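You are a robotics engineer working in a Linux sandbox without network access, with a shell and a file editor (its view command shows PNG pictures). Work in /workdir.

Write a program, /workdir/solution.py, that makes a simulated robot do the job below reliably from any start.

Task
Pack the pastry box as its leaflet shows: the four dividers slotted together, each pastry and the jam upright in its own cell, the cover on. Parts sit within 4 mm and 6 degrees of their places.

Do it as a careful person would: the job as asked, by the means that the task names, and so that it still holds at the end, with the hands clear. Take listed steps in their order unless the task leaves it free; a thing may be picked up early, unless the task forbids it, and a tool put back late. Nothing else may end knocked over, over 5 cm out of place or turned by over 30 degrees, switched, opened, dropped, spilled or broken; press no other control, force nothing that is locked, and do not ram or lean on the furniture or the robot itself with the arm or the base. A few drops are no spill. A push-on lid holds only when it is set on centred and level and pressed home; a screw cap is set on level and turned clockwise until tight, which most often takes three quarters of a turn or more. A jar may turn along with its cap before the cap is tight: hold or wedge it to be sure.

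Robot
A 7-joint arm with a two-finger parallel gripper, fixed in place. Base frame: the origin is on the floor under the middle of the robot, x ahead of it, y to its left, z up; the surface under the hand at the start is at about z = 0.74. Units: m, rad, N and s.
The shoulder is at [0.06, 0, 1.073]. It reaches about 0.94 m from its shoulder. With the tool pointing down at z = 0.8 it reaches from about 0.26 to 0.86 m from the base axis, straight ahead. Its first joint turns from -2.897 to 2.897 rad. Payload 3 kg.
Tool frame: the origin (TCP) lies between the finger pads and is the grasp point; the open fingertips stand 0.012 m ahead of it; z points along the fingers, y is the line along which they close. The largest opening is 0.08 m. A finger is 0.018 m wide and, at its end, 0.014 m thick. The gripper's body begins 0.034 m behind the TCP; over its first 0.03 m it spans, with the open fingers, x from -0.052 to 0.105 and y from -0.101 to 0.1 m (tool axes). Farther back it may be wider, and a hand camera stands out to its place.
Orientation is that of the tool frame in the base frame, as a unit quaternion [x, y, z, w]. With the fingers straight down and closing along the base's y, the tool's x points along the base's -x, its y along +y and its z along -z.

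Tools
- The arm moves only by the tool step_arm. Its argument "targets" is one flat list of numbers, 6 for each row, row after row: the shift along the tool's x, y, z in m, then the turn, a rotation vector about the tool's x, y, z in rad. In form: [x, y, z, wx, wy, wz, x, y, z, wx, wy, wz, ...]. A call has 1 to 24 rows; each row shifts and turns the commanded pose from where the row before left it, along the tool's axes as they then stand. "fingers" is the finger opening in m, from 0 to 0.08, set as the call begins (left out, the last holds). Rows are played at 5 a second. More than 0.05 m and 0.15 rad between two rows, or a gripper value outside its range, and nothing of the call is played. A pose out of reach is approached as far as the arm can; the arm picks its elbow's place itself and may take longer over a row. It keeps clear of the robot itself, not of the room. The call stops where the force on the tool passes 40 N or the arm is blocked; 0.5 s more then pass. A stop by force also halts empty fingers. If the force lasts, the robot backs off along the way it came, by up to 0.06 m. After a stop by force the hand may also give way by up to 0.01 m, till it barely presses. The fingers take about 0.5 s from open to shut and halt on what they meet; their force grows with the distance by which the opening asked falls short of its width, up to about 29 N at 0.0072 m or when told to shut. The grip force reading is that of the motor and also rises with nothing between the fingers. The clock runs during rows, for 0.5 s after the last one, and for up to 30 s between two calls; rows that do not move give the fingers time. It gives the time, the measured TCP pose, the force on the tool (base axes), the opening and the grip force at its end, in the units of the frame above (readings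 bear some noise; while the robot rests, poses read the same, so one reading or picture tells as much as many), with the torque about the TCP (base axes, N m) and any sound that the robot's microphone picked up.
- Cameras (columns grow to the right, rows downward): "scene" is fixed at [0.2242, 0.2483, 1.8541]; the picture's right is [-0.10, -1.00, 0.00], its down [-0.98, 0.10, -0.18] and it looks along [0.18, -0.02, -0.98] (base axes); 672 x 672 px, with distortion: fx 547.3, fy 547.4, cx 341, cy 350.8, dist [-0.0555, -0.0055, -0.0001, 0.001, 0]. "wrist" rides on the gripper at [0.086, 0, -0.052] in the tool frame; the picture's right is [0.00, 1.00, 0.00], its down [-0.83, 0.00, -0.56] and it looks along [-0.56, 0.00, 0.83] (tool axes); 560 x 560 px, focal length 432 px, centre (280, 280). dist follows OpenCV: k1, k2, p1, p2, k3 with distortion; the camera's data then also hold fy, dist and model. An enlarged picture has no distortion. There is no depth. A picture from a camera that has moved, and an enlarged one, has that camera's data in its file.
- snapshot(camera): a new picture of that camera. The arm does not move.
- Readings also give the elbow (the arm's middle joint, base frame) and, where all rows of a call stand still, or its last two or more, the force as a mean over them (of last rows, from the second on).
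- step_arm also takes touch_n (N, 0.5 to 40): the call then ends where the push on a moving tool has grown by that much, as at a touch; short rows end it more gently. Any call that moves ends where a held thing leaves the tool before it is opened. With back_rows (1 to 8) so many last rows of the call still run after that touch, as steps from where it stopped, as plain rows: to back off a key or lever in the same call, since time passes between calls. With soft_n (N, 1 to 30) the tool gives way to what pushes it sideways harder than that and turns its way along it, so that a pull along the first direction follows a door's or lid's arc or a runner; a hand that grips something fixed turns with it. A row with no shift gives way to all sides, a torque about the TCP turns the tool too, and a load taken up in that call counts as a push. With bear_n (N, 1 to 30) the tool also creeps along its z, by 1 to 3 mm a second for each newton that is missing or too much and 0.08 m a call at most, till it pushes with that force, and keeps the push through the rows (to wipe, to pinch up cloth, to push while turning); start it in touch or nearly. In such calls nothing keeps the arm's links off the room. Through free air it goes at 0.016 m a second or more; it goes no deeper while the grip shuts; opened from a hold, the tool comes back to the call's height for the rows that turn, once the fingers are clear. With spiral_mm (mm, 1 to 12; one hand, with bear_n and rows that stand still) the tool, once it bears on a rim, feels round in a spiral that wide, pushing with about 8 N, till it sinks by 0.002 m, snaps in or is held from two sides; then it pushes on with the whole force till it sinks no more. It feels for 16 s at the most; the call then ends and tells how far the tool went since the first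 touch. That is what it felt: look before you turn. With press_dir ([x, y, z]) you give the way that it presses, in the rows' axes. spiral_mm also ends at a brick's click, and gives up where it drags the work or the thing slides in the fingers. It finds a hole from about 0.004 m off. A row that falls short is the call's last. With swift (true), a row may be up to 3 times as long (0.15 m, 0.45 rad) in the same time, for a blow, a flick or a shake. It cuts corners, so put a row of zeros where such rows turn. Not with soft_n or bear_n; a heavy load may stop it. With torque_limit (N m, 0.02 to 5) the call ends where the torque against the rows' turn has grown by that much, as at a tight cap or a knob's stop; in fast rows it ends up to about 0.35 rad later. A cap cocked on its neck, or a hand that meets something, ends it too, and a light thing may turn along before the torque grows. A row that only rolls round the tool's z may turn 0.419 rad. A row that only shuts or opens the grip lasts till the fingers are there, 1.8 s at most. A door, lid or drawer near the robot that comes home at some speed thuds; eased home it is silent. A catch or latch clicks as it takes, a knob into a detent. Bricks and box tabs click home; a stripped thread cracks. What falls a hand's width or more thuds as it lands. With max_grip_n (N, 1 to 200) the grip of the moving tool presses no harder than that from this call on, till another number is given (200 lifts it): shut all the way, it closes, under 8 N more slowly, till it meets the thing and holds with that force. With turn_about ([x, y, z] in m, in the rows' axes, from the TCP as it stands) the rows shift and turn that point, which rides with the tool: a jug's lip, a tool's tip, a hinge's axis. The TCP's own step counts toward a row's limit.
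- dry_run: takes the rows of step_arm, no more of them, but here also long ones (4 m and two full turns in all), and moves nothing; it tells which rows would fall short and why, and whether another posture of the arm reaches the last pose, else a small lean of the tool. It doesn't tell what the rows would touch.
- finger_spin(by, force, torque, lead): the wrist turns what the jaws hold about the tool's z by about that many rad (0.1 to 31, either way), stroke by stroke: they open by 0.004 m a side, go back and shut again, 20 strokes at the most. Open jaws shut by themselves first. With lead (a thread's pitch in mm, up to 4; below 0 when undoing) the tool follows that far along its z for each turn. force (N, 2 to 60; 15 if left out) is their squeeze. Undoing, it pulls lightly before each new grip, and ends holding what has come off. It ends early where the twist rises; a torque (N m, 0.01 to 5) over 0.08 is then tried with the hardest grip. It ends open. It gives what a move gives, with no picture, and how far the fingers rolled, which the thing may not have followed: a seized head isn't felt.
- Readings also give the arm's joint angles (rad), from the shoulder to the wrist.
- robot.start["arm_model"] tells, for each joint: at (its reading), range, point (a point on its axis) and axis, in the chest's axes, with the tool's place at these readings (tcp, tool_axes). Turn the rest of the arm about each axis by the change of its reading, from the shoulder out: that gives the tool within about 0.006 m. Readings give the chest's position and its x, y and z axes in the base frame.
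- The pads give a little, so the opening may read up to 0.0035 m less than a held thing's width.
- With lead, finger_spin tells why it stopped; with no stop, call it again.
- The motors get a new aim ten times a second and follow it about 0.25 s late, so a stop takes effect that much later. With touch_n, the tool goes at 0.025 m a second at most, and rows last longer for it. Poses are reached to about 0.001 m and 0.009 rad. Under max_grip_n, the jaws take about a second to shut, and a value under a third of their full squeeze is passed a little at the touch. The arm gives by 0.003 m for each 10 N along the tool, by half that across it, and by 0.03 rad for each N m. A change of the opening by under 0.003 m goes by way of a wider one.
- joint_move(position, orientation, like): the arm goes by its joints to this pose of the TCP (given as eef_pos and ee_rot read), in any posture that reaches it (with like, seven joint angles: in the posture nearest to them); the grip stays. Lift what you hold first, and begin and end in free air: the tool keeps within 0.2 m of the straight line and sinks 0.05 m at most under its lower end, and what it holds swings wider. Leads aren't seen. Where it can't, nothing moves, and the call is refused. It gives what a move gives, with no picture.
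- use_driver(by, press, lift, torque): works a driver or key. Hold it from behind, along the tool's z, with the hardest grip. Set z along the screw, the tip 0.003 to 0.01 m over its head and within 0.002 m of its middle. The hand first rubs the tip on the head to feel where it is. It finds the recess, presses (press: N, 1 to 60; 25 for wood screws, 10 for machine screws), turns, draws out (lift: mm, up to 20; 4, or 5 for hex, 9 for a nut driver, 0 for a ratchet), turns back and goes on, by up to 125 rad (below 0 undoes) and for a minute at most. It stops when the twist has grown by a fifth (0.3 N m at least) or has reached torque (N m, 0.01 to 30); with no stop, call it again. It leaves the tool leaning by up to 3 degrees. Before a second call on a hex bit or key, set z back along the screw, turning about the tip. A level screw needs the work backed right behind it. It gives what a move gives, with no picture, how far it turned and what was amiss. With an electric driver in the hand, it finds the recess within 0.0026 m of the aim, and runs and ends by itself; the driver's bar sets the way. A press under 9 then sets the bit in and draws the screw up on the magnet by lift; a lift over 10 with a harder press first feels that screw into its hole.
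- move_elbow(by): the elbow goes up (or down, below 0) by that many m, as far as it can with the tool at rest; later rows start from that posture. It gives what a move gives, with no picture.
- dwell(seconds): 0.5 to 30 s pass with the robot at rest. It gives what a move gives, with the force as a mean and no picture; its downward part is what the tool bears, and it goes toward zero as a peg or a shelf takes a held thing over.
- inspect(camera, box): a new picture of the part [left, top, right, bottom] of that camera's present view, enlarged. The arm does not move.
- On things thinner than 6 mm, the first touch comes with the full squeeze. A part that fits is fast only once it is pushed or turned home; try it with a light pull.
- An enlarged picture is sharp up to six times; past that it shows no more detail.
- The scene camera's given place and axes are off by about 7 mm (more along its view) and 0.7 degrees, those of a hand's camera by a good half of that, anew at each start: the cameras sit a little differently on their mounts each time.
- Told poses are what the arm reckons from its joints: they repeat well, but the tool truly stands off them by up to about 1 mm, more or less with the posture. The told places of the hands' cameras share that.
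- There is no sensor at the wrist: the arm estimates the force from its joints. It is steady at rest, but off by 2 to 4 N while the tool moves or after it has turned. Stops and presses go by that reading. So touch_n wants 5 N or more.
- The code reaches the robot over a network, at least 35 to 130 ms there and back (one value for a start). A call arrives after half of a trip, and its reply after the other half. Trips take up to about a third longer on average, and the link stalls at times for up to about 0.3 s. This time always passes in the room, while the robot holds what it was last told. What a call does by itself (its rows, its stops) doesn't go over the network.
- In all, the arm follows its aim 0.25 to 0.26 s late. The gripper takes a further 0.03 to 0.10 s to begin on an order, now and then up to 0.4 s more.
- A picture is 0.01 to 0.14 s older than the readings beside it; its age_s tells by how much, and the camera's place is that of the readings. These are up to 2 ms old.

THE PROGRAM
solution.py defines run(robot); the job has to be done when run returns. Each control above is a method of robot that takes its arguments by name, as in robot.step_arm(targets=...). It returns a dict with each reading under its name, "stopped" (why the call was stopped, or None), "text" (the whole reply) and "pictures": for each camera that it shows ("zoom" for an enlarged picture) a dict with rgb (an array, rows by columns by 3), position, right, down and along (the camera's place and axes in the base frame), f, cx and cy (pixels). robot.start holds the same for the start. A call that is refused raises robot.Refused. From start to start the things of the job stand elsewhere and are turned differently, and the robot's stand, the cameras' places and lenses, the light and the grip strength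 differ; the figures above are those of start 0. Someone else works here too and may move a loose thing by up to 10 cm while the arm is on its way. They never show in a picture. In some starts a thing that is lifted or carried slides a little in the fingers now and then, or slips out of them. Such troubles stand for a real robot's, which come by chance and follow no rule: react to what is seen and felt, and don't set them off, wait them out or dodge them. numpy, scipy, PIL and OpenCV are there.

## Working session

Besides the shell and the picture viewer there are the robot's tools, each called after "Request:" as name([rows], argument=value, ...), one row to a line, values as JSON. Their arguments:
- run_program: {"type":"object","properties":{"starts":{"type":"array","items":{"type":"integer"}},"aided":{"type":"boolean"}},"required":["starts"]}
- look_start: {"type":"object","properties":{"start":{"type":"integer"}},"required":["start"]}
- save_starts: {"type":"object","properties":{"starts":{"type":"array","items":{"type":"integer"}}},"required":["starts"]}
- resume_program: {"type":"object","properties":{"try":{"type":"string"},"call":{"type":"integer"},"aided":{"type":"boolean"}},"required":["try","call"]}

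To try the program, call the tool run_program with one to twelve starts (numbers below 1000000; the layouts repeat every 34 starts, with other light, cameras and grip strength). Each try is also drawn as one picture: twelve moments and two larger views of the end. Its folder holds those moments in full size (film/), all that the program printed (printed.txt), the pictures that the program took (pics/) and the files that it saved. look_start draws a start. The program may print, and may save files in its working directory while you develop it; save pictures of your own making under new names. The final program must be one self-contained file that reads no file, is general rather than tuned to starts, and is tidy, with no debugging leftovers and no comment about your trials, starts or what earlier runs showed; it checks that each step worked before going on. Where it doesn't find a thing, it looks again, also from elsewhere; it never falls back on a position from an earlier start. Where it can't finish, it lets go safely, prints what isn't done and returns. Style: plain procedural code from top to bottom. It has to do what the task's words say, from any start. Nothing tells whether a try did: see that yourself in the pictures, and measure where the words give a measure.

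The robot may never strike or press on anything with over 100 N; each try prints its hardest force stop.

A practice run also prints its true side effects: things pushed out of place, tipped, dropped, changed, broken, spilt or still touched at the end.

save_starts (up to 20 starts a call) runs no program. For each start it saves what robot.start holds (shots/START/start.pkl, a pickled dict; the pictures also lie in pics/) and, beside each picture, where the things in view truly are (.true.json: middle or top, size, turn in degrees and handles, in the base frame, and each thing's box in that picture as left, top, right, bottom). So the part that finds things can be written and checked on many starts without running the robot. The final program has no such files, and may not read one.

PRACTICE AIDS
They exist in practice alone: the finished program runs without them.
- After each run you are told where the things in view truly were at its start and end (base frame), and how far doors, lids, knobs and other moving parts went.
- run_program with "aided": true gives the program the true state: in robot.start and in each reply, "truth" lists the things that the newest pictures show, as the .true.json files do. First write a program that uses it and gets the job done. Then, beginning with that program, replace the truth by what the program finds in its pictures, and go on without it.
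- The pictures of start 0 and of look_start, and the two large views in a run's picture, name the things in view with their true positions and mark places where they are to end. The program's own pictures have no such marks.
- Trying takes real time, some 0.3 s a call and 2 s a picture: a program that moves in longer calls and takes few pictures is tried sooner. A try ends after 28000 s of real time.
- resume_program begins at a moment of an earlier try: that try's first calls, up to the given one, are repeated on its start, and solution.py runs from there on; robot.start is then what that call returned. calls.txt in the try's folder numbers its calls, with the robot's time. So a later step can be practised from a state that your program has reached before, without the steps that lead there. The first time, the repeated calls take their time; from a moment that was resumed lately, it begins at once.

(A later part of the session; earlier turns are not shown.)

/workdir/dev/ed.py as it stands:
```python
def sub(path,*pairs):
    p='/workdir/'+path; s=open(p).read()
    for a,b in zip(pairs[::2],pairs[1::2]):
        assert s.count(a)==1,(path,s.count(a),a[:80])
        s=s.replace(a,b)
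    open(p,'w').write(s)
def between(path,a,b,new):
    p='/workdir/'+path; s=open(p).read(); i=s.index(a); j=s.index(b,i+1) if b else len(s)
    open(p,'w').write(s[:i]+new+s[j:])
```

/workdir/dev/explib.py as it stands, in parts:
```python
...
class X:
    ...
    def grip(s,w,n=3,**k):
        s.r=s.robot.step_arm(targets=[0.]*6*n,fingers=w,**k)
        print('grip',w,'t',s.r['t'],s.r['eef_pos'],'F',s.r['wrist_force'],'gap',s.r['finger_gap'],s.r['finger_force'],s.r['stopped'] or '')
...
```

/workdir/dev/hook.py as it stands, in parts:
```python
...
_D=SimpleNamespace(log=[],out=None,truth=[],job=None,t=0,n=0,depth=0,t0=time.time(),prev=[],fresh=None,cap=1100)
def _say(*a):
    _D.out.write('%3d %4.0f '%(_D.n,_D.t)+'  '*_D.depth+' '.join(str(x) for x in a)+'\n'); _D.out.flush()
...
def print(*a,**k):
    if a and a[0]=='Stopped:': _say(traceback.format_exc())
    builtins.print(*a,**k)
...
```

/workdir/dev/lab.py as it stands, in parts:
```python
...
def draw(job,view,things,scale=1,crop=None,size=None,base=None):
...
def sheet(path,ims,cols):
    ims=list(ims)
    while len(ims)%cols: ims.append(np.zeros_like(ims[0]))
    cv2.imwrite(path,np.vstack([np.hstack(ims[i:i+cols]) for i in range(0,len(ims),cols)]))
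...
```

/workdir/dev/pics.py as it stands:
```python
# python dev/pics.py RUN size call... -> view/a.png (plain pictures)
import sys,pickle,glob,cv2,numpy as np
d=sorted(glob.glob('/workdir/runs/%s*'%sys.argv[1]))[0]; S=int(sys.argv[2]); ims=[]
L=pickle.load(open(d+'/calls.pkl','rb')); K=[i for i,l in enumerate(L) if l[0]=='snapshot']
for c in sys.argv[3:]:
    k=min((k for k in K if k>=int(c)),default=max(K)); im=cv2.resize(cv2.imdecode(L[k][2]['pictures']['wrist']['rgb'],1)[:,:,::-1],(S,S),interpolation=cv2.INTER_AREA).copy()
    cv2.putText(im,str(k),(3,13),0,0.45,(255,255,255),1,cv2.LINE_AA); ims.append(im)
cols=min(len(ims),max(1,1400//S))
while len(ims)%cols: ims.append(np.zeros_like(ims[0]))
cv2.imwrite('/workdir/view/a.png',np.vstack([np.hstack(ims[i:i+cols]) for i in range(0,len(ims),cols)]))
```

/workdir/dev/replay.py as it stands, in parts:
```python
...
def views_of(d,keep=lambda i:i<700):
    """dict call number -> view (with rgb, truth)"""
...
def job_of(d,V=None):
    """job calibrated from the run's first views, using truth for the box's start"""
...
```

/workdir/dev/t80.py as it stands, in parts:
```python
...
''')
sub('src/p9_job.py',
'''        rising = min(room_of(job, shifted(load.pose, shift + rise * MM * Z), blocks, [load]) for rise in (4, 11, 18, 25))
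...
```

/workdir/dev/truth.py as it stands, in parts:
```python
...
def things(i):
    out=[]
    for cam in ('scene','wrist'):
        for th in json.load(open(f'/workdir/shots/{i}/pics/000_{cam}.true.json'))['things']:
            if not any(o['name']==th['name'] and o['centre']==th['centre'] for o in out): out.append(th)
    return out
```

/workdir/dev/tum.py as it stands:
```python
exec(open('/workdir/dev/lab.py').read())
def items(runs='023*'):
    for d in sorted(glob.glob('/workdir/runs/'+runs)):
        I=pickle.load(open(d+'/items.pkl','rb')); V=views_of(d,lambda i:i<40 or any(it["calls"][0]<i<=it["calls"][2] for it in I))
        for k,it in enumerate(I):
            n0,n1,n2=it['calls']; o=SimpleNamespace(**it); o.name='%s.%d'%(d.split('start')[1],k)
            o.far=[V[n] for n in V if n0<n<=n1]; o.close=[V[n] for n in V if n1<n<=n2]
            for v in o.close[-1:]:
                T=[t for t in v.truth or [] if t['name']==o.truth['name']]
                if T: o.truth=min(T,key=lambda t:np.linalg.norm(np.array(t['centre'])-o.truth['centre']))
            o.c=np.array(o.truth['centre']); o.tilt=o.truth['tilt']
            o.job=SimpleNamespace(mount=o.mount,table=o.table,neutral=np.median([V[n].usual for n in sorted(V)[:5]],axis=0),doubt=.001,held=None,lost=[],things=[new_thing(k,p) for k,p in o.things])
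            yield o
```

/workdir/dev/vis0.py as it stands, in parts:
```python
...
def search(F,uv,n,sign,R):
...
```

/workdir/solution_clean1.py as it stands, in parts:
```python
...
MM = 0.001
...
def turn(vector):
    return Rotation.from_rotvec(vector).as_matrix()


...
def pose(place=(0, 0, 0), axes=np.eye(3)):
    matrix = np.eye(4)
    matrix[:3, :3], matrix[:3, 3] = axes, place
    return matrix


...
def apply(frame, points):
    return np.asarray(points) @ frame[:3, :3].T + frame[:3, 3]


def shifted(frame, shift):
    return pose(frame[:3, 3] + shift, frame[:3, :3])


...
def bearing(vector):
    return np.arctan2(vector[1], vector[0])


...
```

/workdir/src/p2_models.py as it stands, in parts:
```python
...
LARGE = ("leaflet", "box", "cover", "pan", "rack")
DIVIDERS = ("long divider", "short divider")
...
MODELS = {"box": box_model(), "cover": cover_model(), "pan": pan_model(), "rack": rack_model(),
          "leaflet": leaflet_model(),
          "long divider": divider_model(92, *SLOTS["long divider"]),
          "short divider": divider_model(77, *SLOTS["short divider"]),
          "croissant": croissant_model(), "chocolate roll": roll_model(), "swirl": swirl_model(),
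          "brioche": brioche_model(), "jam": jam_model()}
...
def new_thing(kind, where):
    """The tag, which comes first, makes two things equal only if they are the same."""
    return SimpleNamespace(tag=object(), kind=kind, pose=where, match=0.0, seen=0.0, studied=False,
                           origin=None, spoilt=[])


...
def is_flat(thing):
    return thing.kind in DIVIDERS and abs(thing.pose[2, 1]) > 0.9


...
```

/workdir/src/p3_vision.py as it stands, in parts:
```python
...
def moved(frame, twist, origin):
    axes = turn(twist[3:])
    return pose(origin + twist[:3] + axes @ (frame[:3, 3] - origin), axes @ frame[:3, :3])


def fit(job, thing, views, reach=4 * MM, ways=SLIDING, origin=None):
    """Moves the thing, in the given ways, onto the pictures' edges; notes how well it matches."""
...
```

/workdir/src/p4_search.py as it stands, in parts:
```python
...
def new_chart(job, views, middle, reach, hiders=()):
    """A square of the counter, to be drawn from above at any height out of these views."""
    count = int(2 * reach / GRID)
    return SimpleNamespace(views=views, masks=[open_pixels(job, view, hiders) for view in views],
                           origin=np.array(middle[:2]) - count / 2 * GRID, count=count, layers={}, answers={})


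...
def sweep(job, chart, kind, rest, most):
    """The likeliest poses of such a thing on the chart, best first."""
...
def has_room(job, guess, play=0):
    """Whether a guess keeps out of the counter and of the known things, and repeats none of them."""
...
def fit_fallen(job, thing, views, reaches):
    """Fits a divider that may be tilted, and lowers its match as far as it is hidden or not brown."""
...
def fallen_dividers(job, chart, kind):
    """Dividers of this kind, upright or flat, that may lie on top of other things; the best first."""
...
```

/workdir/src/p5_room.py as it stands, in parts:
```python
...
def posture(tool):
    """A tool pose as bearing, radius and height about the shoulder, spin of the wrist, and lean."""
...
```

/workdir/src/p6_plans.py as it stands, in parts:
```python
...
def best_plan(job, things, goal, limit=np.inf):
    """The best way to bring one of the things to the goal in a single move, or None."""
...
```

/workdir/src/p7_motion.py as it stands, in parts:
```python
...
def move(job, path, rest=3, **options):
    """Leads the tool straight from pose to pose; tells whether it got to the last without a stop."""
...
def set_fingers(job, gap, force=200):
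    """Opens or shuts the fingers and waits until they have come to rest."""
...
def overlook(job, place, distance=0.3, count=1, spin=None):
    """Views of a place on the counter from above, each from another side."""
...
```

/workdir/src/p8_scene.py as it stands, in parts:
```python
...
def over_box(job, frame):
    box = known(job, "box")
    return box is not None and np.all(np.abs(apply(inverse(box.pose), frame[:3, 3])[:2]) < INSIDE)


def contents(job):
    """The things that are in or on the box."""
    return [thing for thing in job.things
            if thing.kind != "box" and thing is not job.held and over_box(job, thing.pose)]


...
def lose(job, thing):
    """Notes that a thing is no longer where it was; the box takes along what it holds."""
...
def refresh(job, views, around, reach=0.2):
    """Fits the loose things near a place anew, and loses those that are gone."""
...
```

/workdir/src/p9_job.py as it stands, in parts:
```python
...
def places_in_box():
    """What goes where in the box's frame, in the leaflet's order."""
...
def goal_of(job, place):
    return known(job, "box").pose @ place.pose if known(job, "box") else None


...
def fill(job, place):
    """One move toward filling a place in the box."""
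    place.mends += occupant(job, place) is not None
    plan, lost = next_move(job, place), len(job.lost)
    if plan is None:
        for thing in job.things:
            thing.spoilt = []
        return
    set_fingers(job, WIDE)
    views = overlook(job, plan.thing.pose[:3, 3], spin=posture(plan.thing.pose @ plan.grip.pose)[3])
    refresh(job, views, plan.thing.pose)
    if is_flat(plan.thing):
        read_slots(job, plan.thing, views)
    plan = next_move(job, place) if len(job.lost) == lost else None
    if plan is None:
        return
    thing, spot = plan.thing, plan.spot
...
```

View /workdir/view/a.png

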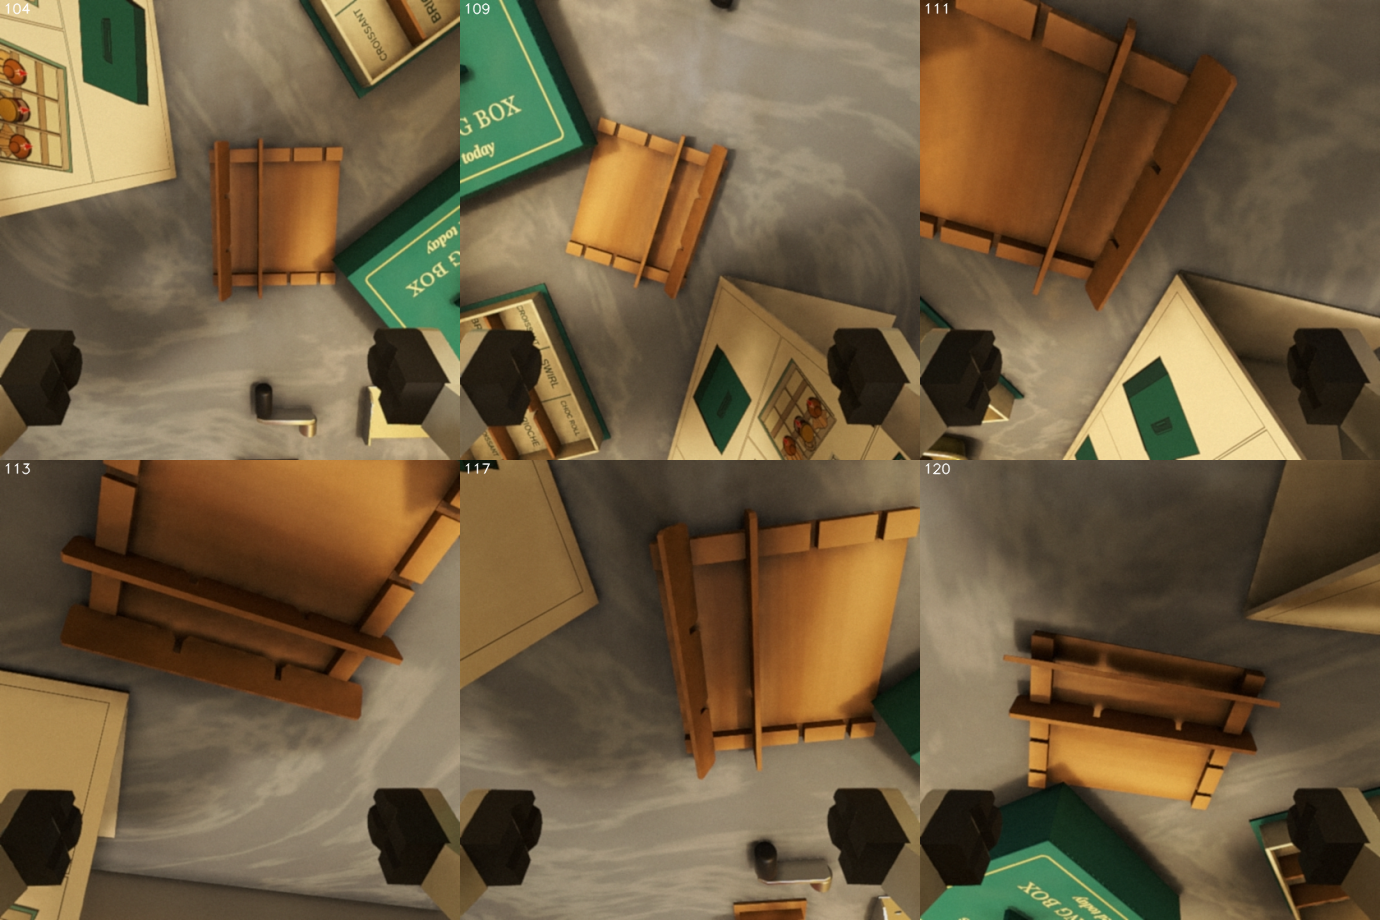

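```bash
cd /workdir && python - <<'E'
exec(open('/workdir/dev/ed.py').read())
between('src/p4_search.py','def fallen_dividers','def fallen_cover','''def fallen_dividers(job, chart, kind):
    """Dividers of this kind, upright, flat or leaning, that may lie on top of other things; the best first."""
    guesses, rests = [], [*MODELS[kind].rests, pose(10 * MM * Z, turn(0.6 * X))]
    for rest, (rise, pitch) in itertools.product(rests, ((4, 0), (15, 0.15), (22, 0))):
        spots = sweep(job, chart, kind, pose(rise * MM * Z, turn(pitch * Y)) @ rest, 40)
        spots = [spot for spot in spots if has_room(job, spot, 12 * MM)]
        guesses += [fit_fallen(job, spot, chart.views, (12, 4)) for spot in spots[:10]]
    for _ in range(2):
        guesses = sorted(guesses, key=lambda guess: -guess.match)[:12]
        for guess in guesses[:4]:
            along, rolls = guess.pose[:3, 0], (-0.15, 0, 0.15) if 0.2 < abs(guess.pose[2, 1]) < 0.95 else (0,)
            for roll, pitch, slide in itertools.product(rolls, (-0.12, 0, 0.12), (-0.025, 0, 0.025)):
                twist = np.r_[slide * along, roll * along + pitch * np.cross(Z, along)]
                start = moved(guess.pose, twist, guess.pose[:3, 3])
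                guesses.append(fit_fallen(job, new_thing(kind, start), chart.views, (12, 4)))
    return sorted((guess for guess in guesses if has_room(job, guess)), key=lambda guess: -guess.match)


''')
E
cat > dev/t83.py <<'E'
exec(open('/workdir/dev/lab.py').read())
d='035_start10201'; V=views_of(d,lambda i:i<40 or 100<i<123); job,_,T=job_of(d,V); job.table=job.box.pose[2,3]
U=V[104].truth+V[109].truth; print([(u['name'],u['centre'],u['tilt']) for u in V[104].truth if 'div' in u['name']])
job.things=[t for t in T if t.kind in LARGE and t.kind!='rack']
rack=fit(job,new_thing('rack',pose((.325,.608,job.table),turn(np.radians(-45)*Z))),[V[104],V[109]],4*MM); job.things.append(rack)
job.things.append(new_thing('short divider',pose((.336,.619,job.table+.012),turn(np.radians(-45)*Z))))
for ks,r in (((104,109),.25),((111,113,117,120),.16)):
    t0=time.time(); G=fallen_dividers(job,new_chart(job,[V[k] for k in ks],(.357,.64),r),'short divider')
    for g in G[:3]: print(ks,'m%.2f s%.2f'%(g.match,g.seen),g.pose[:3,3],'roll %.0f pitch %.0f'%tuple(np.degrees(np.arcsin(g.pose[2,[1,0]]))),'%.0f'%np.degrees(bearing(g.pose[:3,0])))
    print(time.time()-t0)
g=G[0]; job.things.append(g); job.tool=V[120].tool; job.places=places_in_box()
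p=best_plan(job,[g],goal_of(job,job.places[3])); print(p and (p.cost,posture(g.pose@p.grip.pose),apply(p.grip.pose,7*MM*Z),p.take))
sheet('view/a.png',[draw(job,V[k],[g],crop=(g.pose[:3,3],.1),size=400) for k in ks],4)
E
timeout 500 python dev/t83.py
```

```text
[('long divider', [0.43, 0.347, 0.753], 0), ('short divider', [0.336, 0.619, 0.752], 180), ('long divider', [0.44, 0.4, 0.753], 0), ('short divider', [0.359, 0.644, 0.755], 149)]
(104, 109) m0.60 s0.92 [0.361  0.6466 0.7584] roll 89 pitch -1 -45
(104, 109) m0.59 s0.92 [0.361  0.6467 0.7569] roll 89 pitch -1 -45
(104, 109) m0.59 s0.92 [0.361  0.6467 0.7569] roll 89 pitch -1 -45
12.164973258972168
(111, 113, 117, 120) m0.65 s0.97 [0.3589 0.6437 0.7555] roll 34 pitch -0 135
(111, 113, 117, 120) m0.65 s0.97 [0.3589 0.6437 0.7555] roll 34 pitch -0 135
(111, 113, 117, 120) m0.65 s0.97 [0.3589 0.6437 0.7555] roll 34 pitch -0 135
28.10404944419861
(np.float64(1.77807414175771), array([1.1353, 0.7113, 0.7623, 1.2251, 0.0738, 0.2198, 0.    ]), array([0., 0., 0.]), namespace(gap=0.0142, way=array([0.1582, 0.1667, 0.9732]), cost=np.float64(0.028074141757709874)))
```

```bash
cd /workdir && cat > dev/t84.py <<'E'
exec(open('/workdir/dev/tum.py').read())
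part=int(sys.argv[1])
for i,o in enumerate(items('028*')):
    if i%2!=part or not o.close: continue
    G=fallen_dividers(o.job,new_chart(o.job,o.close,o.c,.16),o.kind)
    if not G: print(o.name,'none'); continue
    g=G[0]; e=(g.pose[:3,3]-o.c-(o.job.table-.74)*Z)/MM; lean=[h for h in G if .2<abs(h.pose[2,1])<.95]
    print(o.name,o.kind[:5],'tilt',o.tilt,'m%.2f'%g.match,np.round(e,1),'roll %.0f pitch %.0f'%tuple(np.degrees(np.arcsin(np.clip(g.pose[2,[1,0]],-1,1)))),'best leaning %.2f'%lean[0].match if lean else '',flush=True)
E
(timeout 560 python dev/t84.py 0 > /tmp/a0.txt 2>&1 & timeout 560 python dev/t84.py 1 > /tmp/a1.txt 2>&1; wait); cat /tmp/a0.txt /tmp/a1.txt
```

```text
0.0 long  tilt 3 m0.71 [ 0.  -0.7 -0.3] roll -0 pitch -3 
0.2 short tilt 172 m0.62 [-0.4  0.3 -0.1] roll -0 pitch 8 
12.0 long  tilt 90 m0.67 [ 0.8  0.3 -0.1] roll 86 pitch 4 
14.0 short tilt 90 m0.62 [0.3 0.5 0.5] roll 90 pitch 0 
18.0 short tilt 179 m0.74 [-0.2 -0.2 -0.4] roll -0 pitch 1 best leaning 0.42
2.1 short tilt 177 m0.74 [-0.3  0.5 -0.1] roll -0 pitch -4 
24.0 long  tilt 5 m0.63 [ 0.3 -0.9 -0.4] roll -1 pitch -5 
29.0 long  tilt 11 m0.63 [-1.6 -0.1 -0.3] roll 2 pitch -11 
7.0 long  tilt 3 m0.66 [-0.7  0.1  0.2] roll 0 pitch -3 
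7.2 short tilt 180 m0.67 [-0.6  1.1 -0.3] roll -0 pitch 0 best leaning 0.45
9.1 long  tilt 10 m0.68 [-0.6 -0.2  0.2] roll -0 pitch -10 
9.3 short tilt 90 m0.72 [-0.8 -0.2 -0.4] roll 82 pitch -8 
0.1 long  tilt 0 m0.67 [-0.6 -0.2  0. ] roll 0 pitch -0 
1.0 long  tilt 8 m0.74 [-0.6  1.1 -0.2] roll -0 pitch 8 best leaning 0.45
12.1 long  tilt 8 m0.66 [0.5 0.4 0.2] roll -0 pitch 8 
14.1 short tilt 179 m0.63 [ 0.1  0.3 -0.5] roll 0 pitch -1 
2.0 short tilt 176 m0.80 [ 0.3 -0.3 -0.4] roll -0 pitch 4 
20.0 long  tilt 8 m0.78 [-0.3 -0.7 -0.7] roll 0 pitch 7 
24.1 long  tilt 9 m0.60 [-0.1 -0.7 -0.2] roll 0 pitch -8 
4.0 long  tilt 11 m0.59 [-0.3 -0.1 -0. ] roll -0 pitch 10 
7.1 short tilt 180 m0.68 [-0.2  0.2 -0.5] roll 0 pitch 0 best leaning 0.45
9.0 long  tilt 3 m0.65 [ 0.1 -0.1 -0. ] roll 0 pitch 3 
9.2 short tilt 180 m0.76 [-0.6  0.3  0. ] roll 0 pitch -0 
```

```bash
cd /workdir; awk '$1>=160 && $1<=196' runs/035_start10205/debug.txt | cut -c1-170 | grep -v "changed by as much" | head -20; echo; awk '$1>=345 && $1<=400' runs/035_start10214/debug.txt | cut -c1-170 | grep -v "changed by as much" | head -34; python dev/pics.py 035_start10205 350 162 166 175 181
```

```text
161  356     refit check_laid True box@[296 452 740] m0.95 s0.59 err[-1 1 0] -0deg moved 0.2 0.0
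161  356     dividers 0.80/0.81 0.86/0.84 0.78/0.95 0.81/0.85
161  356   = check_laid short@[307 481 753] m0.80 s0.81 err[-1 0 -0] -0deg misfit 0.22 off [-0.9 0.1 -0.0] -0.3 (4s)
161  356 fill 4 croissant ---------- real 572s
164  360   grasp crois@[387 607 740] m0.82 s0.99 err[-1 1 -0] 1deg u0 tip14 across90 lean0 spin-1.3 r0.69 cost1.0 gap53 
167  370     refit approach True crois@[388 607 740] m0.84 s1.00 err[-0 1 -0] 0deg moved 0.3 1.0
167  370     refit approach True crois@[388 607 740] m0.83 s1.00 err[-0 1 -0] 1deg moved 0.2 0.4
173  384   = grasp False gap 53.2 (15s)
173  384 fill 4 croissant ---------- real 593s
177  394   refit refresh False crois@[388 607 740] m0.10 s0.99 err[-0 1 -0] 1deg moved 0.0 0.0
177  394   lose crois@[388 607 740] m0.10 s0.99 err[-0 1 -0] 1deg
177  394 find_missing croissant lost ['croissant']
195  427   found crois@[368 695 740] m0.73 s1.00 err[-20 89 -0] 11deg 
195  427 = find_missing [] (57s)
195  427 fill 4 croissant ---------- real 659s

347  698   hold swirl@[380 459 795] m0.79 s0.71 err[-0 1 0] gap 40.5 
347  698   refit check_box True box@[413 502 740] m0.94 s0.30 err[0 1 0] 0deg moved 0.3 0.2
350  702   hold swirl@[380 460 749] m0.79 s0.71 err[0 -0 0] gap 40.5 
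350  702   = lower True drop 6.1 off [-0.4 -0.1 0.1] F [-0.8 1.3 1.1] (4s)
353  705     refit stands True box@[413 502 740] m0.95 s0.42 err[0 1 0] 0deg moved 0.0 0.0
353  705     refit stands True swirl@[380 461 743] m0.82 s1.00 err[0 1 -0] moved 0.9 0.0
353  705   = check_laid swirl@[380 461 743] m0.82 s1.00 err[0 1 -0] misfit 0.28 off [-1.1 0.2 -0.0] 0.0 
353  705 fill 12 croissant ---------- real 906s
357  714   grasp crois@[330 185 740] m0.83 s0.99 err[-0 0 -0] 0deg u0 tip14 across90 lean24 spin-1.2 r0.33 cost2.4 gap53 
359  716     refit approach True crois@[329 185 740] m0.76 s0.98 err[-1 0 -0] -0deg moved 0.3 0.8
359  716     refit approach True crois@[330 185 740] m0.80 s0.99 err[-0 0 -0] -0deg moved 0.1 0.4
359  716     refit approach True pan@[546 211 740] m0.80 s0.40 err[-0 -0 -1] 0deg moved 0.4 0.2
365  726     refit take_hold True crois@[330 185 740] m0.77 s0.89 err[-0 0 -0] -0deg moved 0.4 0.1
365  726   = grasp True gap 37.0 (8s)
366  728   put_away held
368  731     hold crois@[484 205 795] m0.77 s0.89 err[-0 -0 -0] -0deg gap 37.0 
370  735     = lower True drop 0.0 off [0.1 -0.4 0.1] F [0.5 0.2 0.5] 
373  738       refit stands True crois@[484 203 741] m0.74 s1.00 err[-0 0 0] 0deg moved 0.3 0.4
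373  738     = check_laid crois@[484 203 741] m0.74 s1.00 err[-0 0 0] 0deg aside 
373  738 fill 12 croissant ---------- real 929s
377  748   grasp crois@[484 203 741] m0.76 s1.00 err[-0 0 0] -0deg u0 tip14 across90 lean0 spin2.1 r0.47 cost2.2 gap53 
379  752     refit approach True crois@[484 203 741] m0.83 s1.00 err[0 0 0] -0deg moved 0.5 0.3
379  752     refit approach True crois@[484 203 741] m0.79 s1.00 err[0 0 0] -0deg moved 0.2 0.1
379  752     refit approach True pan@[546 211 740] m0.74 s0.99 err[0 -0 -1] -0deg moved 0.1 0.0
385  762     refit take_hold True crois@[484 204 741] m0.69 s0.81 err[-0 0 0] -1deg moved 0.6 1.7
385  762   = grasp True gap 36.2 (8s)
391  775   hold crois@[432 421 794] m0.69 s0.81 err[-0 1 0] -2deg tilt1 gap 35.8 
391  775   refit check_box True box@[413 501 740] m0.83 s0.18 err[0 0 0] 0deg moved 0.4 0.1
394  779   hold crois@[431 421 752] m0.69 s0.81 err[-0 1 1] -3deg tilt1 gap 35.8 
394  779   = lower True drop 8.9 off [-0.2 -0.2 -0.1] F [0.1 -0.1 0.5] (4s)
397  782     refit stands True box@[414 501 740] m0.97 s0.21 err[1 0 0] 0deg moved 0.2 0.1
397  782     refit stands True crois@[432 420 743] m0.84 s0.95 err[1 -0 -0] -1deg moved 1.1 1.6
397  782   = check_laid crois@[432 420 743] m0.84 s0.95 err[1 -0 -0] -1deg misfit 0.30 off [1.2 -0.2 -0.0] 1.7 
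```

View /workdir/view/a.png

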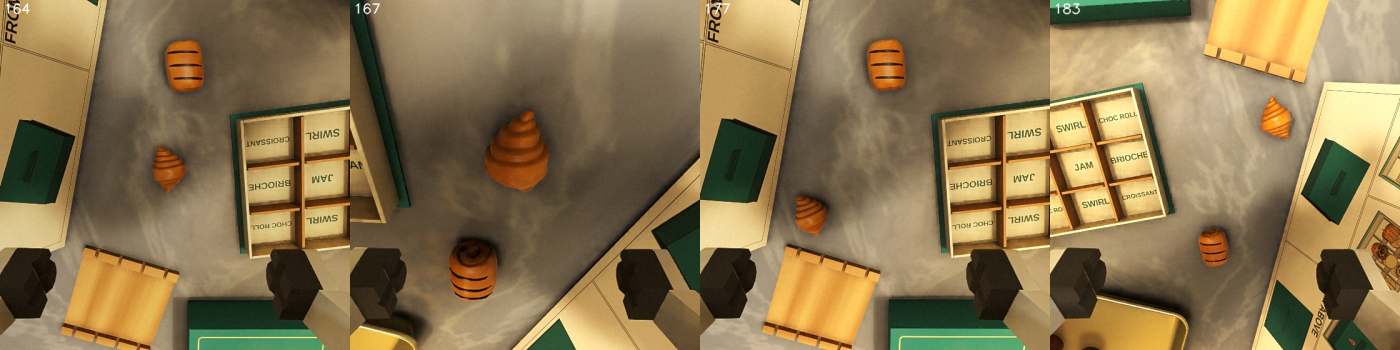

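```bash
cd /workdir && python - <<'E'
exec(open('/workdir/dev/ed.py').read())
sub('src/p9_job.py','''        for thing in job.things:
            thing.spoilt = []
        return
''','''        for thing in list(job.things):
            thing.spoilt = []
            if thing.kind == place.kind and thing in job.things and thing not in contents(job):
                refresh(job, overlook(job, thing.pose[:3, 3], 0.25, 2), thing.pose)
        return
''')
E
cat > dev/x14.py <<'E'
import re
_N=int(re.search(r'start(\d+)',os.getcwd()).group(1)); _S=SimpleNamespace(rng=np.random.default_rng(_N),n=0,last=False); _D.cap=520
def places_in_box(f=places_in_box): return f()[:4]
def lift(job,f=lift):
    th=job.held; rng=_S.rng
    if _N>=10000 or th.kind not in DIVIDERS or is_flat(th) or _S.last or over_box(job,th.pose) or th.origin is None:
        _S.last=False; return f(job)
    _S.last=True; up=rng.uniform(.012,.05); side=rng.choice([-1,1])*rng.uniform(1.5,4)*MM*th.pose[:3,1]
    a=shifted(job.tool,.01*Z); b=shifted(job.tool,up*Z+side); move(job,[a,b],1)
    if job.held:
        job.held=None; move(job,[raised_(job,b)],fingers=.02); set_fingers(job,.08); th.pose=shifted(th.pose,0*Z); lose(job,th)
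        _say('SABOTAGE drop',th.kind,'up %.0f'%(up/MM))
def raised_(job,b): return shifted(b,.04*Z)
def find_missing(job,kind,f=find_missing):
    lost=[t.kind for t in job.lost]; f(job,kind)
    if lost: _say('SABOTAGE result',[(u['name'][:5],u['tilt']) for u in _D.truth if 'divider' in u['name'] and u['tilt']%180])
E
python dev/build.py debug dev/x14.py
```

```text
2395 lines
```

Request:
run_program(starts=[10201,5000,5004,5007,5013,5015,5020,5030], aided=true)

```text
start 10201: the program ran to its end; ended at 318 s after 143 calls; force stops 0; side effects: none; picture: runs/036_start10201/film.png
truly, at the start (base frame, m): pastry box middle [0.435, 0.373, 0.752], turned -10.0 degrees; long divider middle [0.293, 0.576, 0.752], turned -45.0 degrees; short divider middle [0.336, 0.619, 0.752], turned -45.0 degrees; long divider middle [0.315, 0.598, 0.752], turned -45.0 degrees; short divider middle [0.357, 0.64, 0.752], turned -45.0 degrees; mini cinnamon swirl middle [0.827, 0.233, 0.755], turned -48.0 degrees; mini croissant middle [0.397, 0.14, 0.756], turned 51.0 degrees; mini brioche middle [0.709, 0.107, 0.761], turned -59.0 degrees; mini jam pot middle [0.663, 0.192, 0.762], turned 159.0 degrees; mini brioche middle [0.527, -0.016, 0.759], turned 131.0 degrees; mini croissant middle [0.559, 0.193, 0.757], turned -1.0 degrees; mini cinnamon swirl middle [0.675, -0.004, 0.755], turned -175.0 degrees; mini chocolate roll middle [0.578, -0.052, 0.755], turned -124.0 degrees; box cover middle [0.16, 0.505, 0.78], turned 85.0 degrees; pastry pan middle [0.617, 0.14, 0.753], turned -45.0 degrees
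truly, at the end (base frame, m): pastry box middle [0.436, 0.376, 0.752], turned -10.0 degrees; long divider middle [0.432, 0.35, 0.753], turned -9.0 degrees; short divider middle [0.467, 0.371, 0.753], turned -100.0 degrees; long divider middle [0.441, 0.402, 0.753], turned -10.0 degrees; short divider middle [0.405, 0.382, 0.753], turned -99.0 degrees; mini chocolate roll middle [0.284, 0.276, 0.755], turned 64.0 degrees; mini cinnamon swirl middle [0.827, 0.233, 0.755], turned -48.0 degrees; mini croissant middle [0.397, 0.14, 0.756], turned 51.0 degrees; mini brioche middle [0.709, 0.107, 0.761], turned -59.0 degrees; mini jam pot middle [0.663, 0.192, 0.762], turned 159.0 degrees; mini brioche middle [0.527, -0.016, 0.759], turned 131.0 degrees; mini croissant middle [0.559, 0.193, 0.757], turned -1.0 degrees; mini cinnamon swirl middle [0.675, -0.004, 0.755], turned -175.0 degrees; mini chocolate roll middle [0.578, -0.052, 0.755], turned -124.0 degrees; box cover middle [0.16, 0.505, 0.78], turned 85.0 degrees; leaflet middle [0.644, 0.581, 0.873], turned -40.0 degrees
The box is packed.

start 5000: the program ran to its end; ended at 637 s after 192 calls; force stops 0; side effects: none; picture: runs/036_start5000/film.png
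truly, at the start (base frame, m): pastry box middle [0.427, 0.41, 0.752], turned -44.0 degrees; long divider middle [0.293, 0.647, 0.752], turned -45.0 degrees; short divider middle [0.336, 0.689, 0.752], turned -45.0 degrees; long divider middle [0.428, 0.67, 0.75], turned -45.0 degrees; short divider middle [0.357, 0.711, 0.752], turned -45.0 degrees; mini chocolate roll middle [0.241, 0.383, 0.755], turned 60.0 degrees; mini cinnamon swirl middle [0.506, 0.211, 0.756], turned -100.0 degrees; mini croissant middle [0.574, 0.173, 0.757], turned -9.0 degrees; mini brioche middle [0.585, 0.468, 0.759], turned 62.0 degrees; mini jam pot middle [0.614, 0.106, 0.762], turned -45.0 degrees; mini brioche middle [0.474, 0.113, 0.759], turned -76.0 degrees; mini croissant middle [0.599, 0.015, 0.756], turned -75.0 degrees; mini cinnamon swirl middle [0.757, 0.115, 0.755], turned -81.0 degrees; mini chocolate roll middle [0.581, 0.285, 0.757], turned -122.0 degrees; box cover middle [0.166, 0.562, 0.779], turned 116.0 degrees; pastry pan middle [0.617, 0.211, 0.753], turned -45.0 degrees
truly, at the end (base frame, m): pastry box middle [0.427, 0.411, 0.752], turned -44.0 degrees; long divider middle [0.446, 0.43, 0.753], turned -44.0 degrees; short divider middle [0.336, 0.689, 0.752], turned -45.0 degrees; long divider middle [0.428, 0.669, 0.747], turned -46.0 degrees; short divider middle [0.357, 0.711, 0.752], turned -45.0 degrees; mini chocolate roll middle [0.241, 0.383, 0.755], turned 60.0 degrees; mini cinnamon swirl middle [0.506, 0.211, 0.756], turned -100.0 degrees; mini croissant middle [0.574, 0.173, 0.757], turned -9.0 degrees; mini brioche middle [0.585, 0.468, 0.759], turned 62.0 degrees; mini jam pot middle [0.614, 0.106, 0.762], turned -45.0 degrees; mini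 brioche middle [0.474, 0.113, 0.759], turned -76.0 degrees; mini croissant middle [0.599, 0.015, 0.756], turned -75.0 degrees; mini cinnamon swirl middle [0.757, 0.115, 0.755], turned -81.0 degrees; mini chocolate roll middle [0.581, 0.285, 0.757], turned -122.0 degrees; box cover middle [0.166, 0.562, 0.779], turned 116.0 degrees; leaflet middle [0.605, 0.677, 0.873], turned -49.0 degrees
Stopped: the long divider did not get into its place
Not in place: long divider, short divider, short divider

start 5004: the program ran to its end; ended at 606 s after 220 calls; force stops 0; side effects: none; picture: runs/036_start5004/film.png
truly, at the start (base frame, m): pastry box middle [0.391, 0.476, 0.752], turned 29.0 degrees; long divider middle [0.262, 0.678, 0.752], turned -45.0 degrees; short divider middle [0.301, 0.725, 0.752], turned -45.0 degrees; long divider middle [0.279, 0.704, 0.752], turned -45.0 degrees; short divider middle [0.322, 0.746, 0.752], turned -45.0 degrees; mini chocolate roll middle [0.476, 0.243, 0.757], turned -38.0 degrees; mini cinnamon swirl middle [0.554, 0.305, 0.756], turned 53.0 degrees; mini croissant middle [0.64, 0.292, 0.757], turned -11.0 degrees; mini brioche middle [0.355, 0.252, 0.759], turned 159.0 degrees; mini jam pot middle [0.725, 0.189, 0.761], turned -47.0 degrees; mini brioche middle [0.548, 0.051, 0.759], turned -109.0 degrees; mini croissant middle [0.437, 0.161, 0.756], turned 73.0 degrees; mini cinnamon swirl middle [0.699, 0.393, 0.755], turned -84.0 degrees; mini chocolate roll middle [0.603, 0.176, 0.757], turned -36.0 degrees; box cover middle [0.121, 0.594, 0.779], turned -148.0 degrees; pastry pan middle [0.581, 0.246, 0.753], turned -45.0 degrees
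truly, at the end (base frame, m): pastry box middle [0.39, 0.475, 0.752], turned 29.0 degrees; long divider middle [0.378, 0.498, 0.753], turned 29.0 degrees; short divider middle [0.295, 0.719, 0.752], turned -45.0 degrees; long divider middle [0.286, 0.71, 0.749], turned -45.0 degrees; short divider middle [0.322, 0.746, 0.752], turned -45.0 degrees; mini chocolate roll middle [0.476, 0.243, 0.757], turned -38.0 degrees; mini cinnamon swirl middle [0.554, 0.305, 0.756], turned 53.0 degrees; mini croissant middle [0.64, 0.292, 0.757], turned -11.0 degrees; mini brioche middle [0.355, 0.252, 0.759], turned 159.0 degrees; mini jam pot middle [0.725, 0.189, 0.761], turned -47.0 degrees; mini brioche middle [0.548, 0.051, 0.759], turned -109.0 degrees; mini croissant middle [0.437, 0.161, 0.756], turned 73.0 degrees; mini cinnamon swirl middle [0.699, 0.393, 0.755], turned -84.0 degrees; mini chocolate roll middle [0.603, 0.176, 0.757], turned -36.0 degrees; box cover middle [0.121, 0.594, 0.779], turned -148.0 degrees; crank handle middle [0.127, 0.856, 0.75], turned 45.0 degrees
Stopped: the long divider did not get into its place
Not in place: long divider, short divider, short divider

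start 5007: the program ran to its end; ended at 620 s after 258 calls; force stops 0; side effects: none; picture: runs/036_start5007/film.png
truly, at the start (base frame, m): pastry box middle [0.428, 0.357, 0.752], turned -42.0 degrees; long divider middle [0.293, 0.576, 0.752], turned -45.0 degrees; short divider middle [0.336, 0.619, 0.752], turned -45.0 degrees; long divider middle [0.315, 0.598, 0.752], turned -45.0 degrees; short divider middle [0.357, 0.64, 0.752], turned -45.0 degrees; mini chocolate roll middle [0.56, -0.046, 0.755], turned -146.0 degrees; mini cinnamon swirl middle [0.347, 0.228, 0.755], turned 177.0 degrees; mini croissant middle [0.702, 0.011, 0.756], turned -143.0 degrees; mini brioche middle [0.626, 0.352, 0.759], turned 21.0 degrees; mini jam pot middle [0.623, 0.252, 0.762], turned 91.0 degrees; mini brioche middle [0.395, 0.171, 0.759], turned -77.0 degrees; mini croissant middle [0.76, 0.271, 0.756], turned 6.0 degrees; mini cinnamon swirl middle [0.617, 0.14, 0.756], turned 5.0 degrees; mini chocolate roll middle [0.541, 0.101, 0.757], turned -159.0 degrees; box cover middle [0.21, 0.47, 0.779], turned 31.0 degrees; pastry pan middle [0.617, 0.14, 0.753], turned -45.0 degrees
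truly, at the end (base frame, m): pastry box middle [0.428, 0.357, 0.752], turned -42.0 degrees; long divider middle [0.411, 0.338, 0.753], turned -42.0 degrees; short divider middle [0.451, 0.336, 0.753], turned -132.0 degrees; long divider middle [0.446, 0.377, 0.753], turned -42.0 degrees; short divider middle [0.406, 0.379, 0.753], turned -132.0 degrees; mini chocolate roll middle [0.56, -0.046, 0.755], turned -146.0 degrees; mini cinnamon swirl middle [0.347, 0.228, 0.755], turned 177.0 degrees; mini croissant middle [0.702, 0.011, 0.756], turned -143.0 degrees; mini brioche middle [0.626, 0.352, 0.759], turned 21.0 degrees; mini jam pot middle [0.623, 0.252, 0.762], turned 91.0 degrees; mini brioche middle [0.395, 0.171, 0.759], turned -77.0 degrees; mini croissant middle [0.76, 0.271, 0.756], turned 6.0 degrees; mini cinnamon swirl middle [0.617, 0.14, 0.756], turned 5.0 degrees; mini chocolate roll middle [0.541, 0.101, 0.757], turned -159.0 degrees; box cover middle [0.21, 0.47, 0.779], turned 31.0 degrees; leaflet middle [0.593, 0.593, 0.873], turned -48.0 degrees
The box is packed.

start 5013: the program ran to its end; ended at 632 s after 269 calls; force stops 0; side effects: none; picture: runs/036_start5013/film.png
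truly, at the start (base frame, m): pastry box middle [0.446, 0.399, 0.752], turned -45.0 degrees; long divider middle [0.329, 0.612, 0.752], turned -45.0 degrees; short divider middle [0.371, 0.654, 0.752], turned -45.0 degrees; long divider middle [0.35, 0.633, 0.752], turned -45.0 degrees; short divider middle [0.392, 0.675, 0.752], turned -45.0 degrees; mini chocolate roll middle [0.45, 0.196, 0.755], turned -138.0 degrees; mini cinnamon swirl middle [0.361, 0.245, 0.755], turned 129.0 degrees; mini croissant middle [0.672, 0.098, 0.757], turned 31.0 degrees; mini brioche middle [0.626, -0.006, 0.759], turned -98.0 degrees; mini jam pot middle [0.554, 0.158, 0.762], turned 19.0 degrees; mini brioche middle [0.774, 0.095, 0.759], turned -112.0 degrees; mini croissant middle [0.829, 0.153, 0.756], turned -154.0 degrees; mini cinnamon swirl middle [0.839, 0.318, 0.755], turned 91.0 degrees; mini chocolate roll middle [0.701, 0.342, 0.755], turned -35.0 degrees; box cover middle [0.209, 0.525, 0.779], turned 129.0 degrees; pastry pan middle [0.652, 0.175, 0.753], turned -45.0 degrees
truly, at the end (base frame, m): pastry box middle [0.446, 0.4, 0.752], turned -45.0 degrees; long divider middle [0.464, 0.42, 0.753], turned -44.0 degrees; short divider middle [0.423, 0.423, 0.753], turned -135.0 degrees; long divider middle [0.427, 0.382, 0.753], turned -44.0 degrees; short divider middle [0.468, 0.379, 0.753], turned 45.0 degrees; mini chocolate roll middle [0.45, 0.196, 0.755], turned -138.0 degrees; mini cinnamon swirl middle [0.361, 0.245, 0.755], turned 129.0 degrees; mini croissant middle [0.672, 0.098, 0.757], turned 31.0 degrees; mini brioche middle [0.626, -0.006, 0.759], turned -98.0 degrees; mini jam pot middle [0.554, 0.158, 0.762], turned 19.0 degrees; mini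 brioche middle [0.774, 0.095, 0.759], turned -112.0 degrees; mini croissant middle [0.829, 0.153, 0.756], turned -154.0 degrees; mini cinnamon swirl middle [0.839, 0.318, 0.755], turned 91.0 degrees; mini chocolate roll middle [0.701, 0.342, 0.755], turned -35.0 degrees; box cover middle [0.209, 0.525, 0.779], turned 129.0 degrees; leaflet middle [0.69, 0.61, 0.873], turned -53.0 degrees
The box is packed.

start 5015: the program ran to its end; ended at 546 s after 217 calls; force stops 0; side effects: none; picture: runs/036_start5015/film.png
truly, at the start (base frame, m): pastry box middle [0.57, 0.477, 0.752], turned -20.0 degrees; long divider middle [0.4, 0.682, 0.752], turned -45.0 degrees; short divider middle [0.442, 0.725, 0.752], turned -45.0 degrees; long divider middle [0.421, 0.704, 0.752], turned -45.0 degrees; short divider middle [0.463, 0.746, 0.752], turned -45.0 degrees; mini chocolate roll middle [0.618, 0.243, 0.757], turned -38.0 degrees; mini cinnamon swirl middle [0.433, 0.372, 0.755], turned 36.0 degrees; mini croissant middle [0.725, 0.351, 0.757], turned -41.0 degrees; mini brioche middle [0.713, 0.249, 0.761], turned -35.0 degrees; mini jam pot middle [0.698, 0.045, 0.761], turned 113.0 degrees; mini brioche middle [0.615, 0.118, 0.759], turned 114.0 degrees; mini croissant middle [0.869, 0.337, 0.756], turned 40.0 degrees; mini cinnamon swirl middle [0.818, 0.138, 0.755], turned -157.0 degrees; mini chocolate roll middle [0.513, 0.232, 0.755], turned 31.0 degrees; box cover middle [0.274, 0.591, 0.779], turned 115.0 degrees; pastry pan middle [0.723, 0.246, 0.753], turned -45.0 degrees
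truly, at the end (base frame, m): pastry box middle [0.571, 0.477, 0.752], turned -20.0 degrees; long divider middle [0.393, 0.676, 0.749], turned -45.0 degrees; short divider middle [0.518, 0.322, 0.75], turned -15.0 degrees; long divider middle [0.58, 0.502, 0.753], turned -20.0 degrees; short divider middle [0.458, 0.742, 0.749], turned -45.0 degrees; mini chocolate roll middle [0.618, 0.243, 0.757], turned -38.0 degrees; mini cinnamon swirl middle [0.433, 0.372, 0.755], turned 36.0 degrees; mini croissant middle [0.725, 0.351, 0.757], turned -41.0 degrees; mini brioche middle [0.713, 0.249, 0.761], turned -35.0 degrees; mini jam pot middle [0.698, 0.045, 0.761], turned 113.0 degrees; mini brioche middle [0.615, 0.118, 0.759], turned 114.0 degrees; mini croissant middle [0.869, 0.337, 0.756], turned 40.0 degrees; mini cinnamon swirl middle [0.818, 0.138, 0.755], turned -157.0 degrees; mini chocolate roll middle [0.513, 0.232, 0.755], turned 31.0 degrees; box cover middle [0.274, 0.591, 0.779], turned 115.0 degrees; crank handle middle [0.268, 0.856, 0.75], turned 45.0 degrees
Stopped: the long divider did not get into its place
Not in place: long divider, short divider, short divider

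start 5020: the program ran to its end; ended at 365 s after 157 calls; force stops 0; side effects: none; picture: runs/036_start5020/film.png
truly, at the start (base frame, m): pastry box middle [0.431, 0.481, 0.752], turned -45.0 degrees; long divider middle [0.293, 0.691, 0.75], turned -45.0 degrees; short divider middle [0.336, 0.76, 0.752], turned -45.0 degrees; long divider middle [0.315, 0.739, 0.752], turned -45.0 degrees; short divider middle [0.357, 0.781, 0.752], turned -45.0 degrees; mini chocolate roll middle [0.599, 0.501, 0.755], turned 37.0 degrees; mini cinnamon swirl middle [0.761, 0.356, 0.755], turned 94.0 degrees; mini croissant middle [0.598, 0.331, 0.757], turned -40.0 degrees; mini brioche middle [0.499, 0.601, 0.759], turned -140.0 degrees; mini jam pot middle [0.424, 0.273, 0.761], turned 4.0 degrees; mini brioche middle [0.369, 0.333, 0.759], turned 175.0 degrees; mini croissant middle [0.644, 0.191, 0.757], turned 101.0 degrees; mini cinnamon swirl middle [0.557, 0.26, 0.756], turned 175.0 degrees; mini chocolate roll middle [0.817, 0.413, 0.755], turned 128.0 degrees; box cover middle [0.18, 0.612, 0.779], turned 117.0 degrees; pastry pan middle [0.596, 0.226, 0.753], turned -44.0 degrees
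truly, at the end (base frame, m): pastry box middle [0.431, 0.481, 0.752], turned -45.0 degrees; long divider middle [0.285, 0.683, 0.741], turned -45.0 degrees; short divider middle [0.336, 0.76, 0.752], turned -45.0 degrees; long divider middle [0.45, 0.499, 0.753], turned -45.0 degrees; short divider middle [0.357, 0.781, 0.752], turned -45.0 degrees; mini chocolate roll middle [0.599, 0.501, 0.755], turned 37.0 degrees; mini cinnamon swirl middle [0.761, 0.356, 0.755], turned 94.0 degrees; mini croissant middle [0.598, 0.331, 0.757], turned -40.0 degrees; mini brioche middle [0.499, 0.601, 0.759], turned -140.0 degrees; mini jam pot middle [0.424, 0.273, 0.761], turned 4.0 degrees; mini brioche middle [0.369, 0.333, 0.759], turned 175.0 degrees; mini croissant middle [0.644, 0.191, 0.757], turned 101.0 degrees; mini cinnamon swirl middle [0.557, 0.26, 0.756], turned 175.0 degrees; mini chocolate roll middle [0.817, 0.413, 0.755], turned 128.0 degrees; box cover middle [0.18, 0.612, 0.779], turned 117.0 degrees; crank handle middle [0.162, 0.892, 0.75], turned 45.0 degrees
Stopped: the long divider did not get into its place
Not in place: long divider, short divider, short divider

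start 5030: the program ran to its end; ended at 787 s after 316 calls; force stops 0; side effects: none; picture: runs/036_start5030/film.png
truly, at the start (base frame, m): pastry box middle [0.537, 0.281, 0.752], turned 66.0 degrees; long divider middle [0.4, 0.541, 0.752], turned -45.0 degrees; short divider middle [0.442, 0.583, 0.752], turned -45.0 degrees; long divider middle [0.421, 0.562, 0.752], turned -45.0 degrees; short divider middle [0.463, 0.605, 0.752], turned -45.0 degrees; mini chocolate roll middle [0.907, 0.163, 0.755], turned -4.0 degrees; mini cinnamon swirl middle [0.603, 0.095, 0.756], turned -66.0 degrees; mini croissant middle [0.659, 0.163, 0.757], turned 174.0 degrees; mini brioche middle [0.624, -0.037, 0.759], turned 102.0 degrees; mini jam pot middle [0.791, -0.031, 0.761], turned 160.0 degrees; mini brioche middle [0.762, 0.07, 0.761], turned 14.0 degrees; mini croissant middle [0.86, 0.225, 0.756], turned -48.0 degrees; mini cinnamon swirl middle [0.72, -0.007, 0.756], turned -47.0 degrees; mini chocolate roll middle [0.66, 0.048, 0.757], turned -84.0 degrees; box cover middle [0.342, 0.409, 0.779], turned 46.0 degrees; feed shelf middle [0.136, 0.602, 0.75], turned 45.0 degrees
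truly, at the end (base frame, m): pastry box middle [0.536, 0.282, 0.752], turned 66.0 degrees; long divider middle [0.559, 0.271, 0.753], turned -114.0 degrees; short divider middle [0.435, 0.577, 0.749], turned -45.0 degrees; long divider middle [0.511, 0.292, 0.753], turned -114.0 degrees; short divider middle [0.522, 0.253, 0.753], turned -24.0 degrees; mini chocolate roll middle [0.907, 0.163, 0.755], turned -4.0 degrees; mini cinnamon swirl middle [0.603, 0.095, 0.756], turned -66.0 degrees; mini croissant middle [0.659, 0.163, 0.757], turned 174.0 degrees; mini brioche middle [0.624, -0.037, 0.759], turned 102.0 degrees; mini jam pot middle [0.791, -0.031, 0.761], turned 160.0 degrees; mini brioche middle [0.762, 0.07, 0.761], turned 14.0 degrees; mini croissant middle [0.86, 0.225, 0.756], turned -48.0 degrees; mini cinnamon swirl middle [0.72, -0.007, 0.756], turned -47.0 degrees; mini chocolate roll middle [0.66, 0.048, 0.757], turned -84.0 degrees; box cover middle [0.342, 0.409, 0.779], turned 46.0 degrees; crank handle middle [0.268, 0.715, 0.75], turned 45.0 degrees
Stopped: the short divider did not get into its place
Not in place: short divider
```

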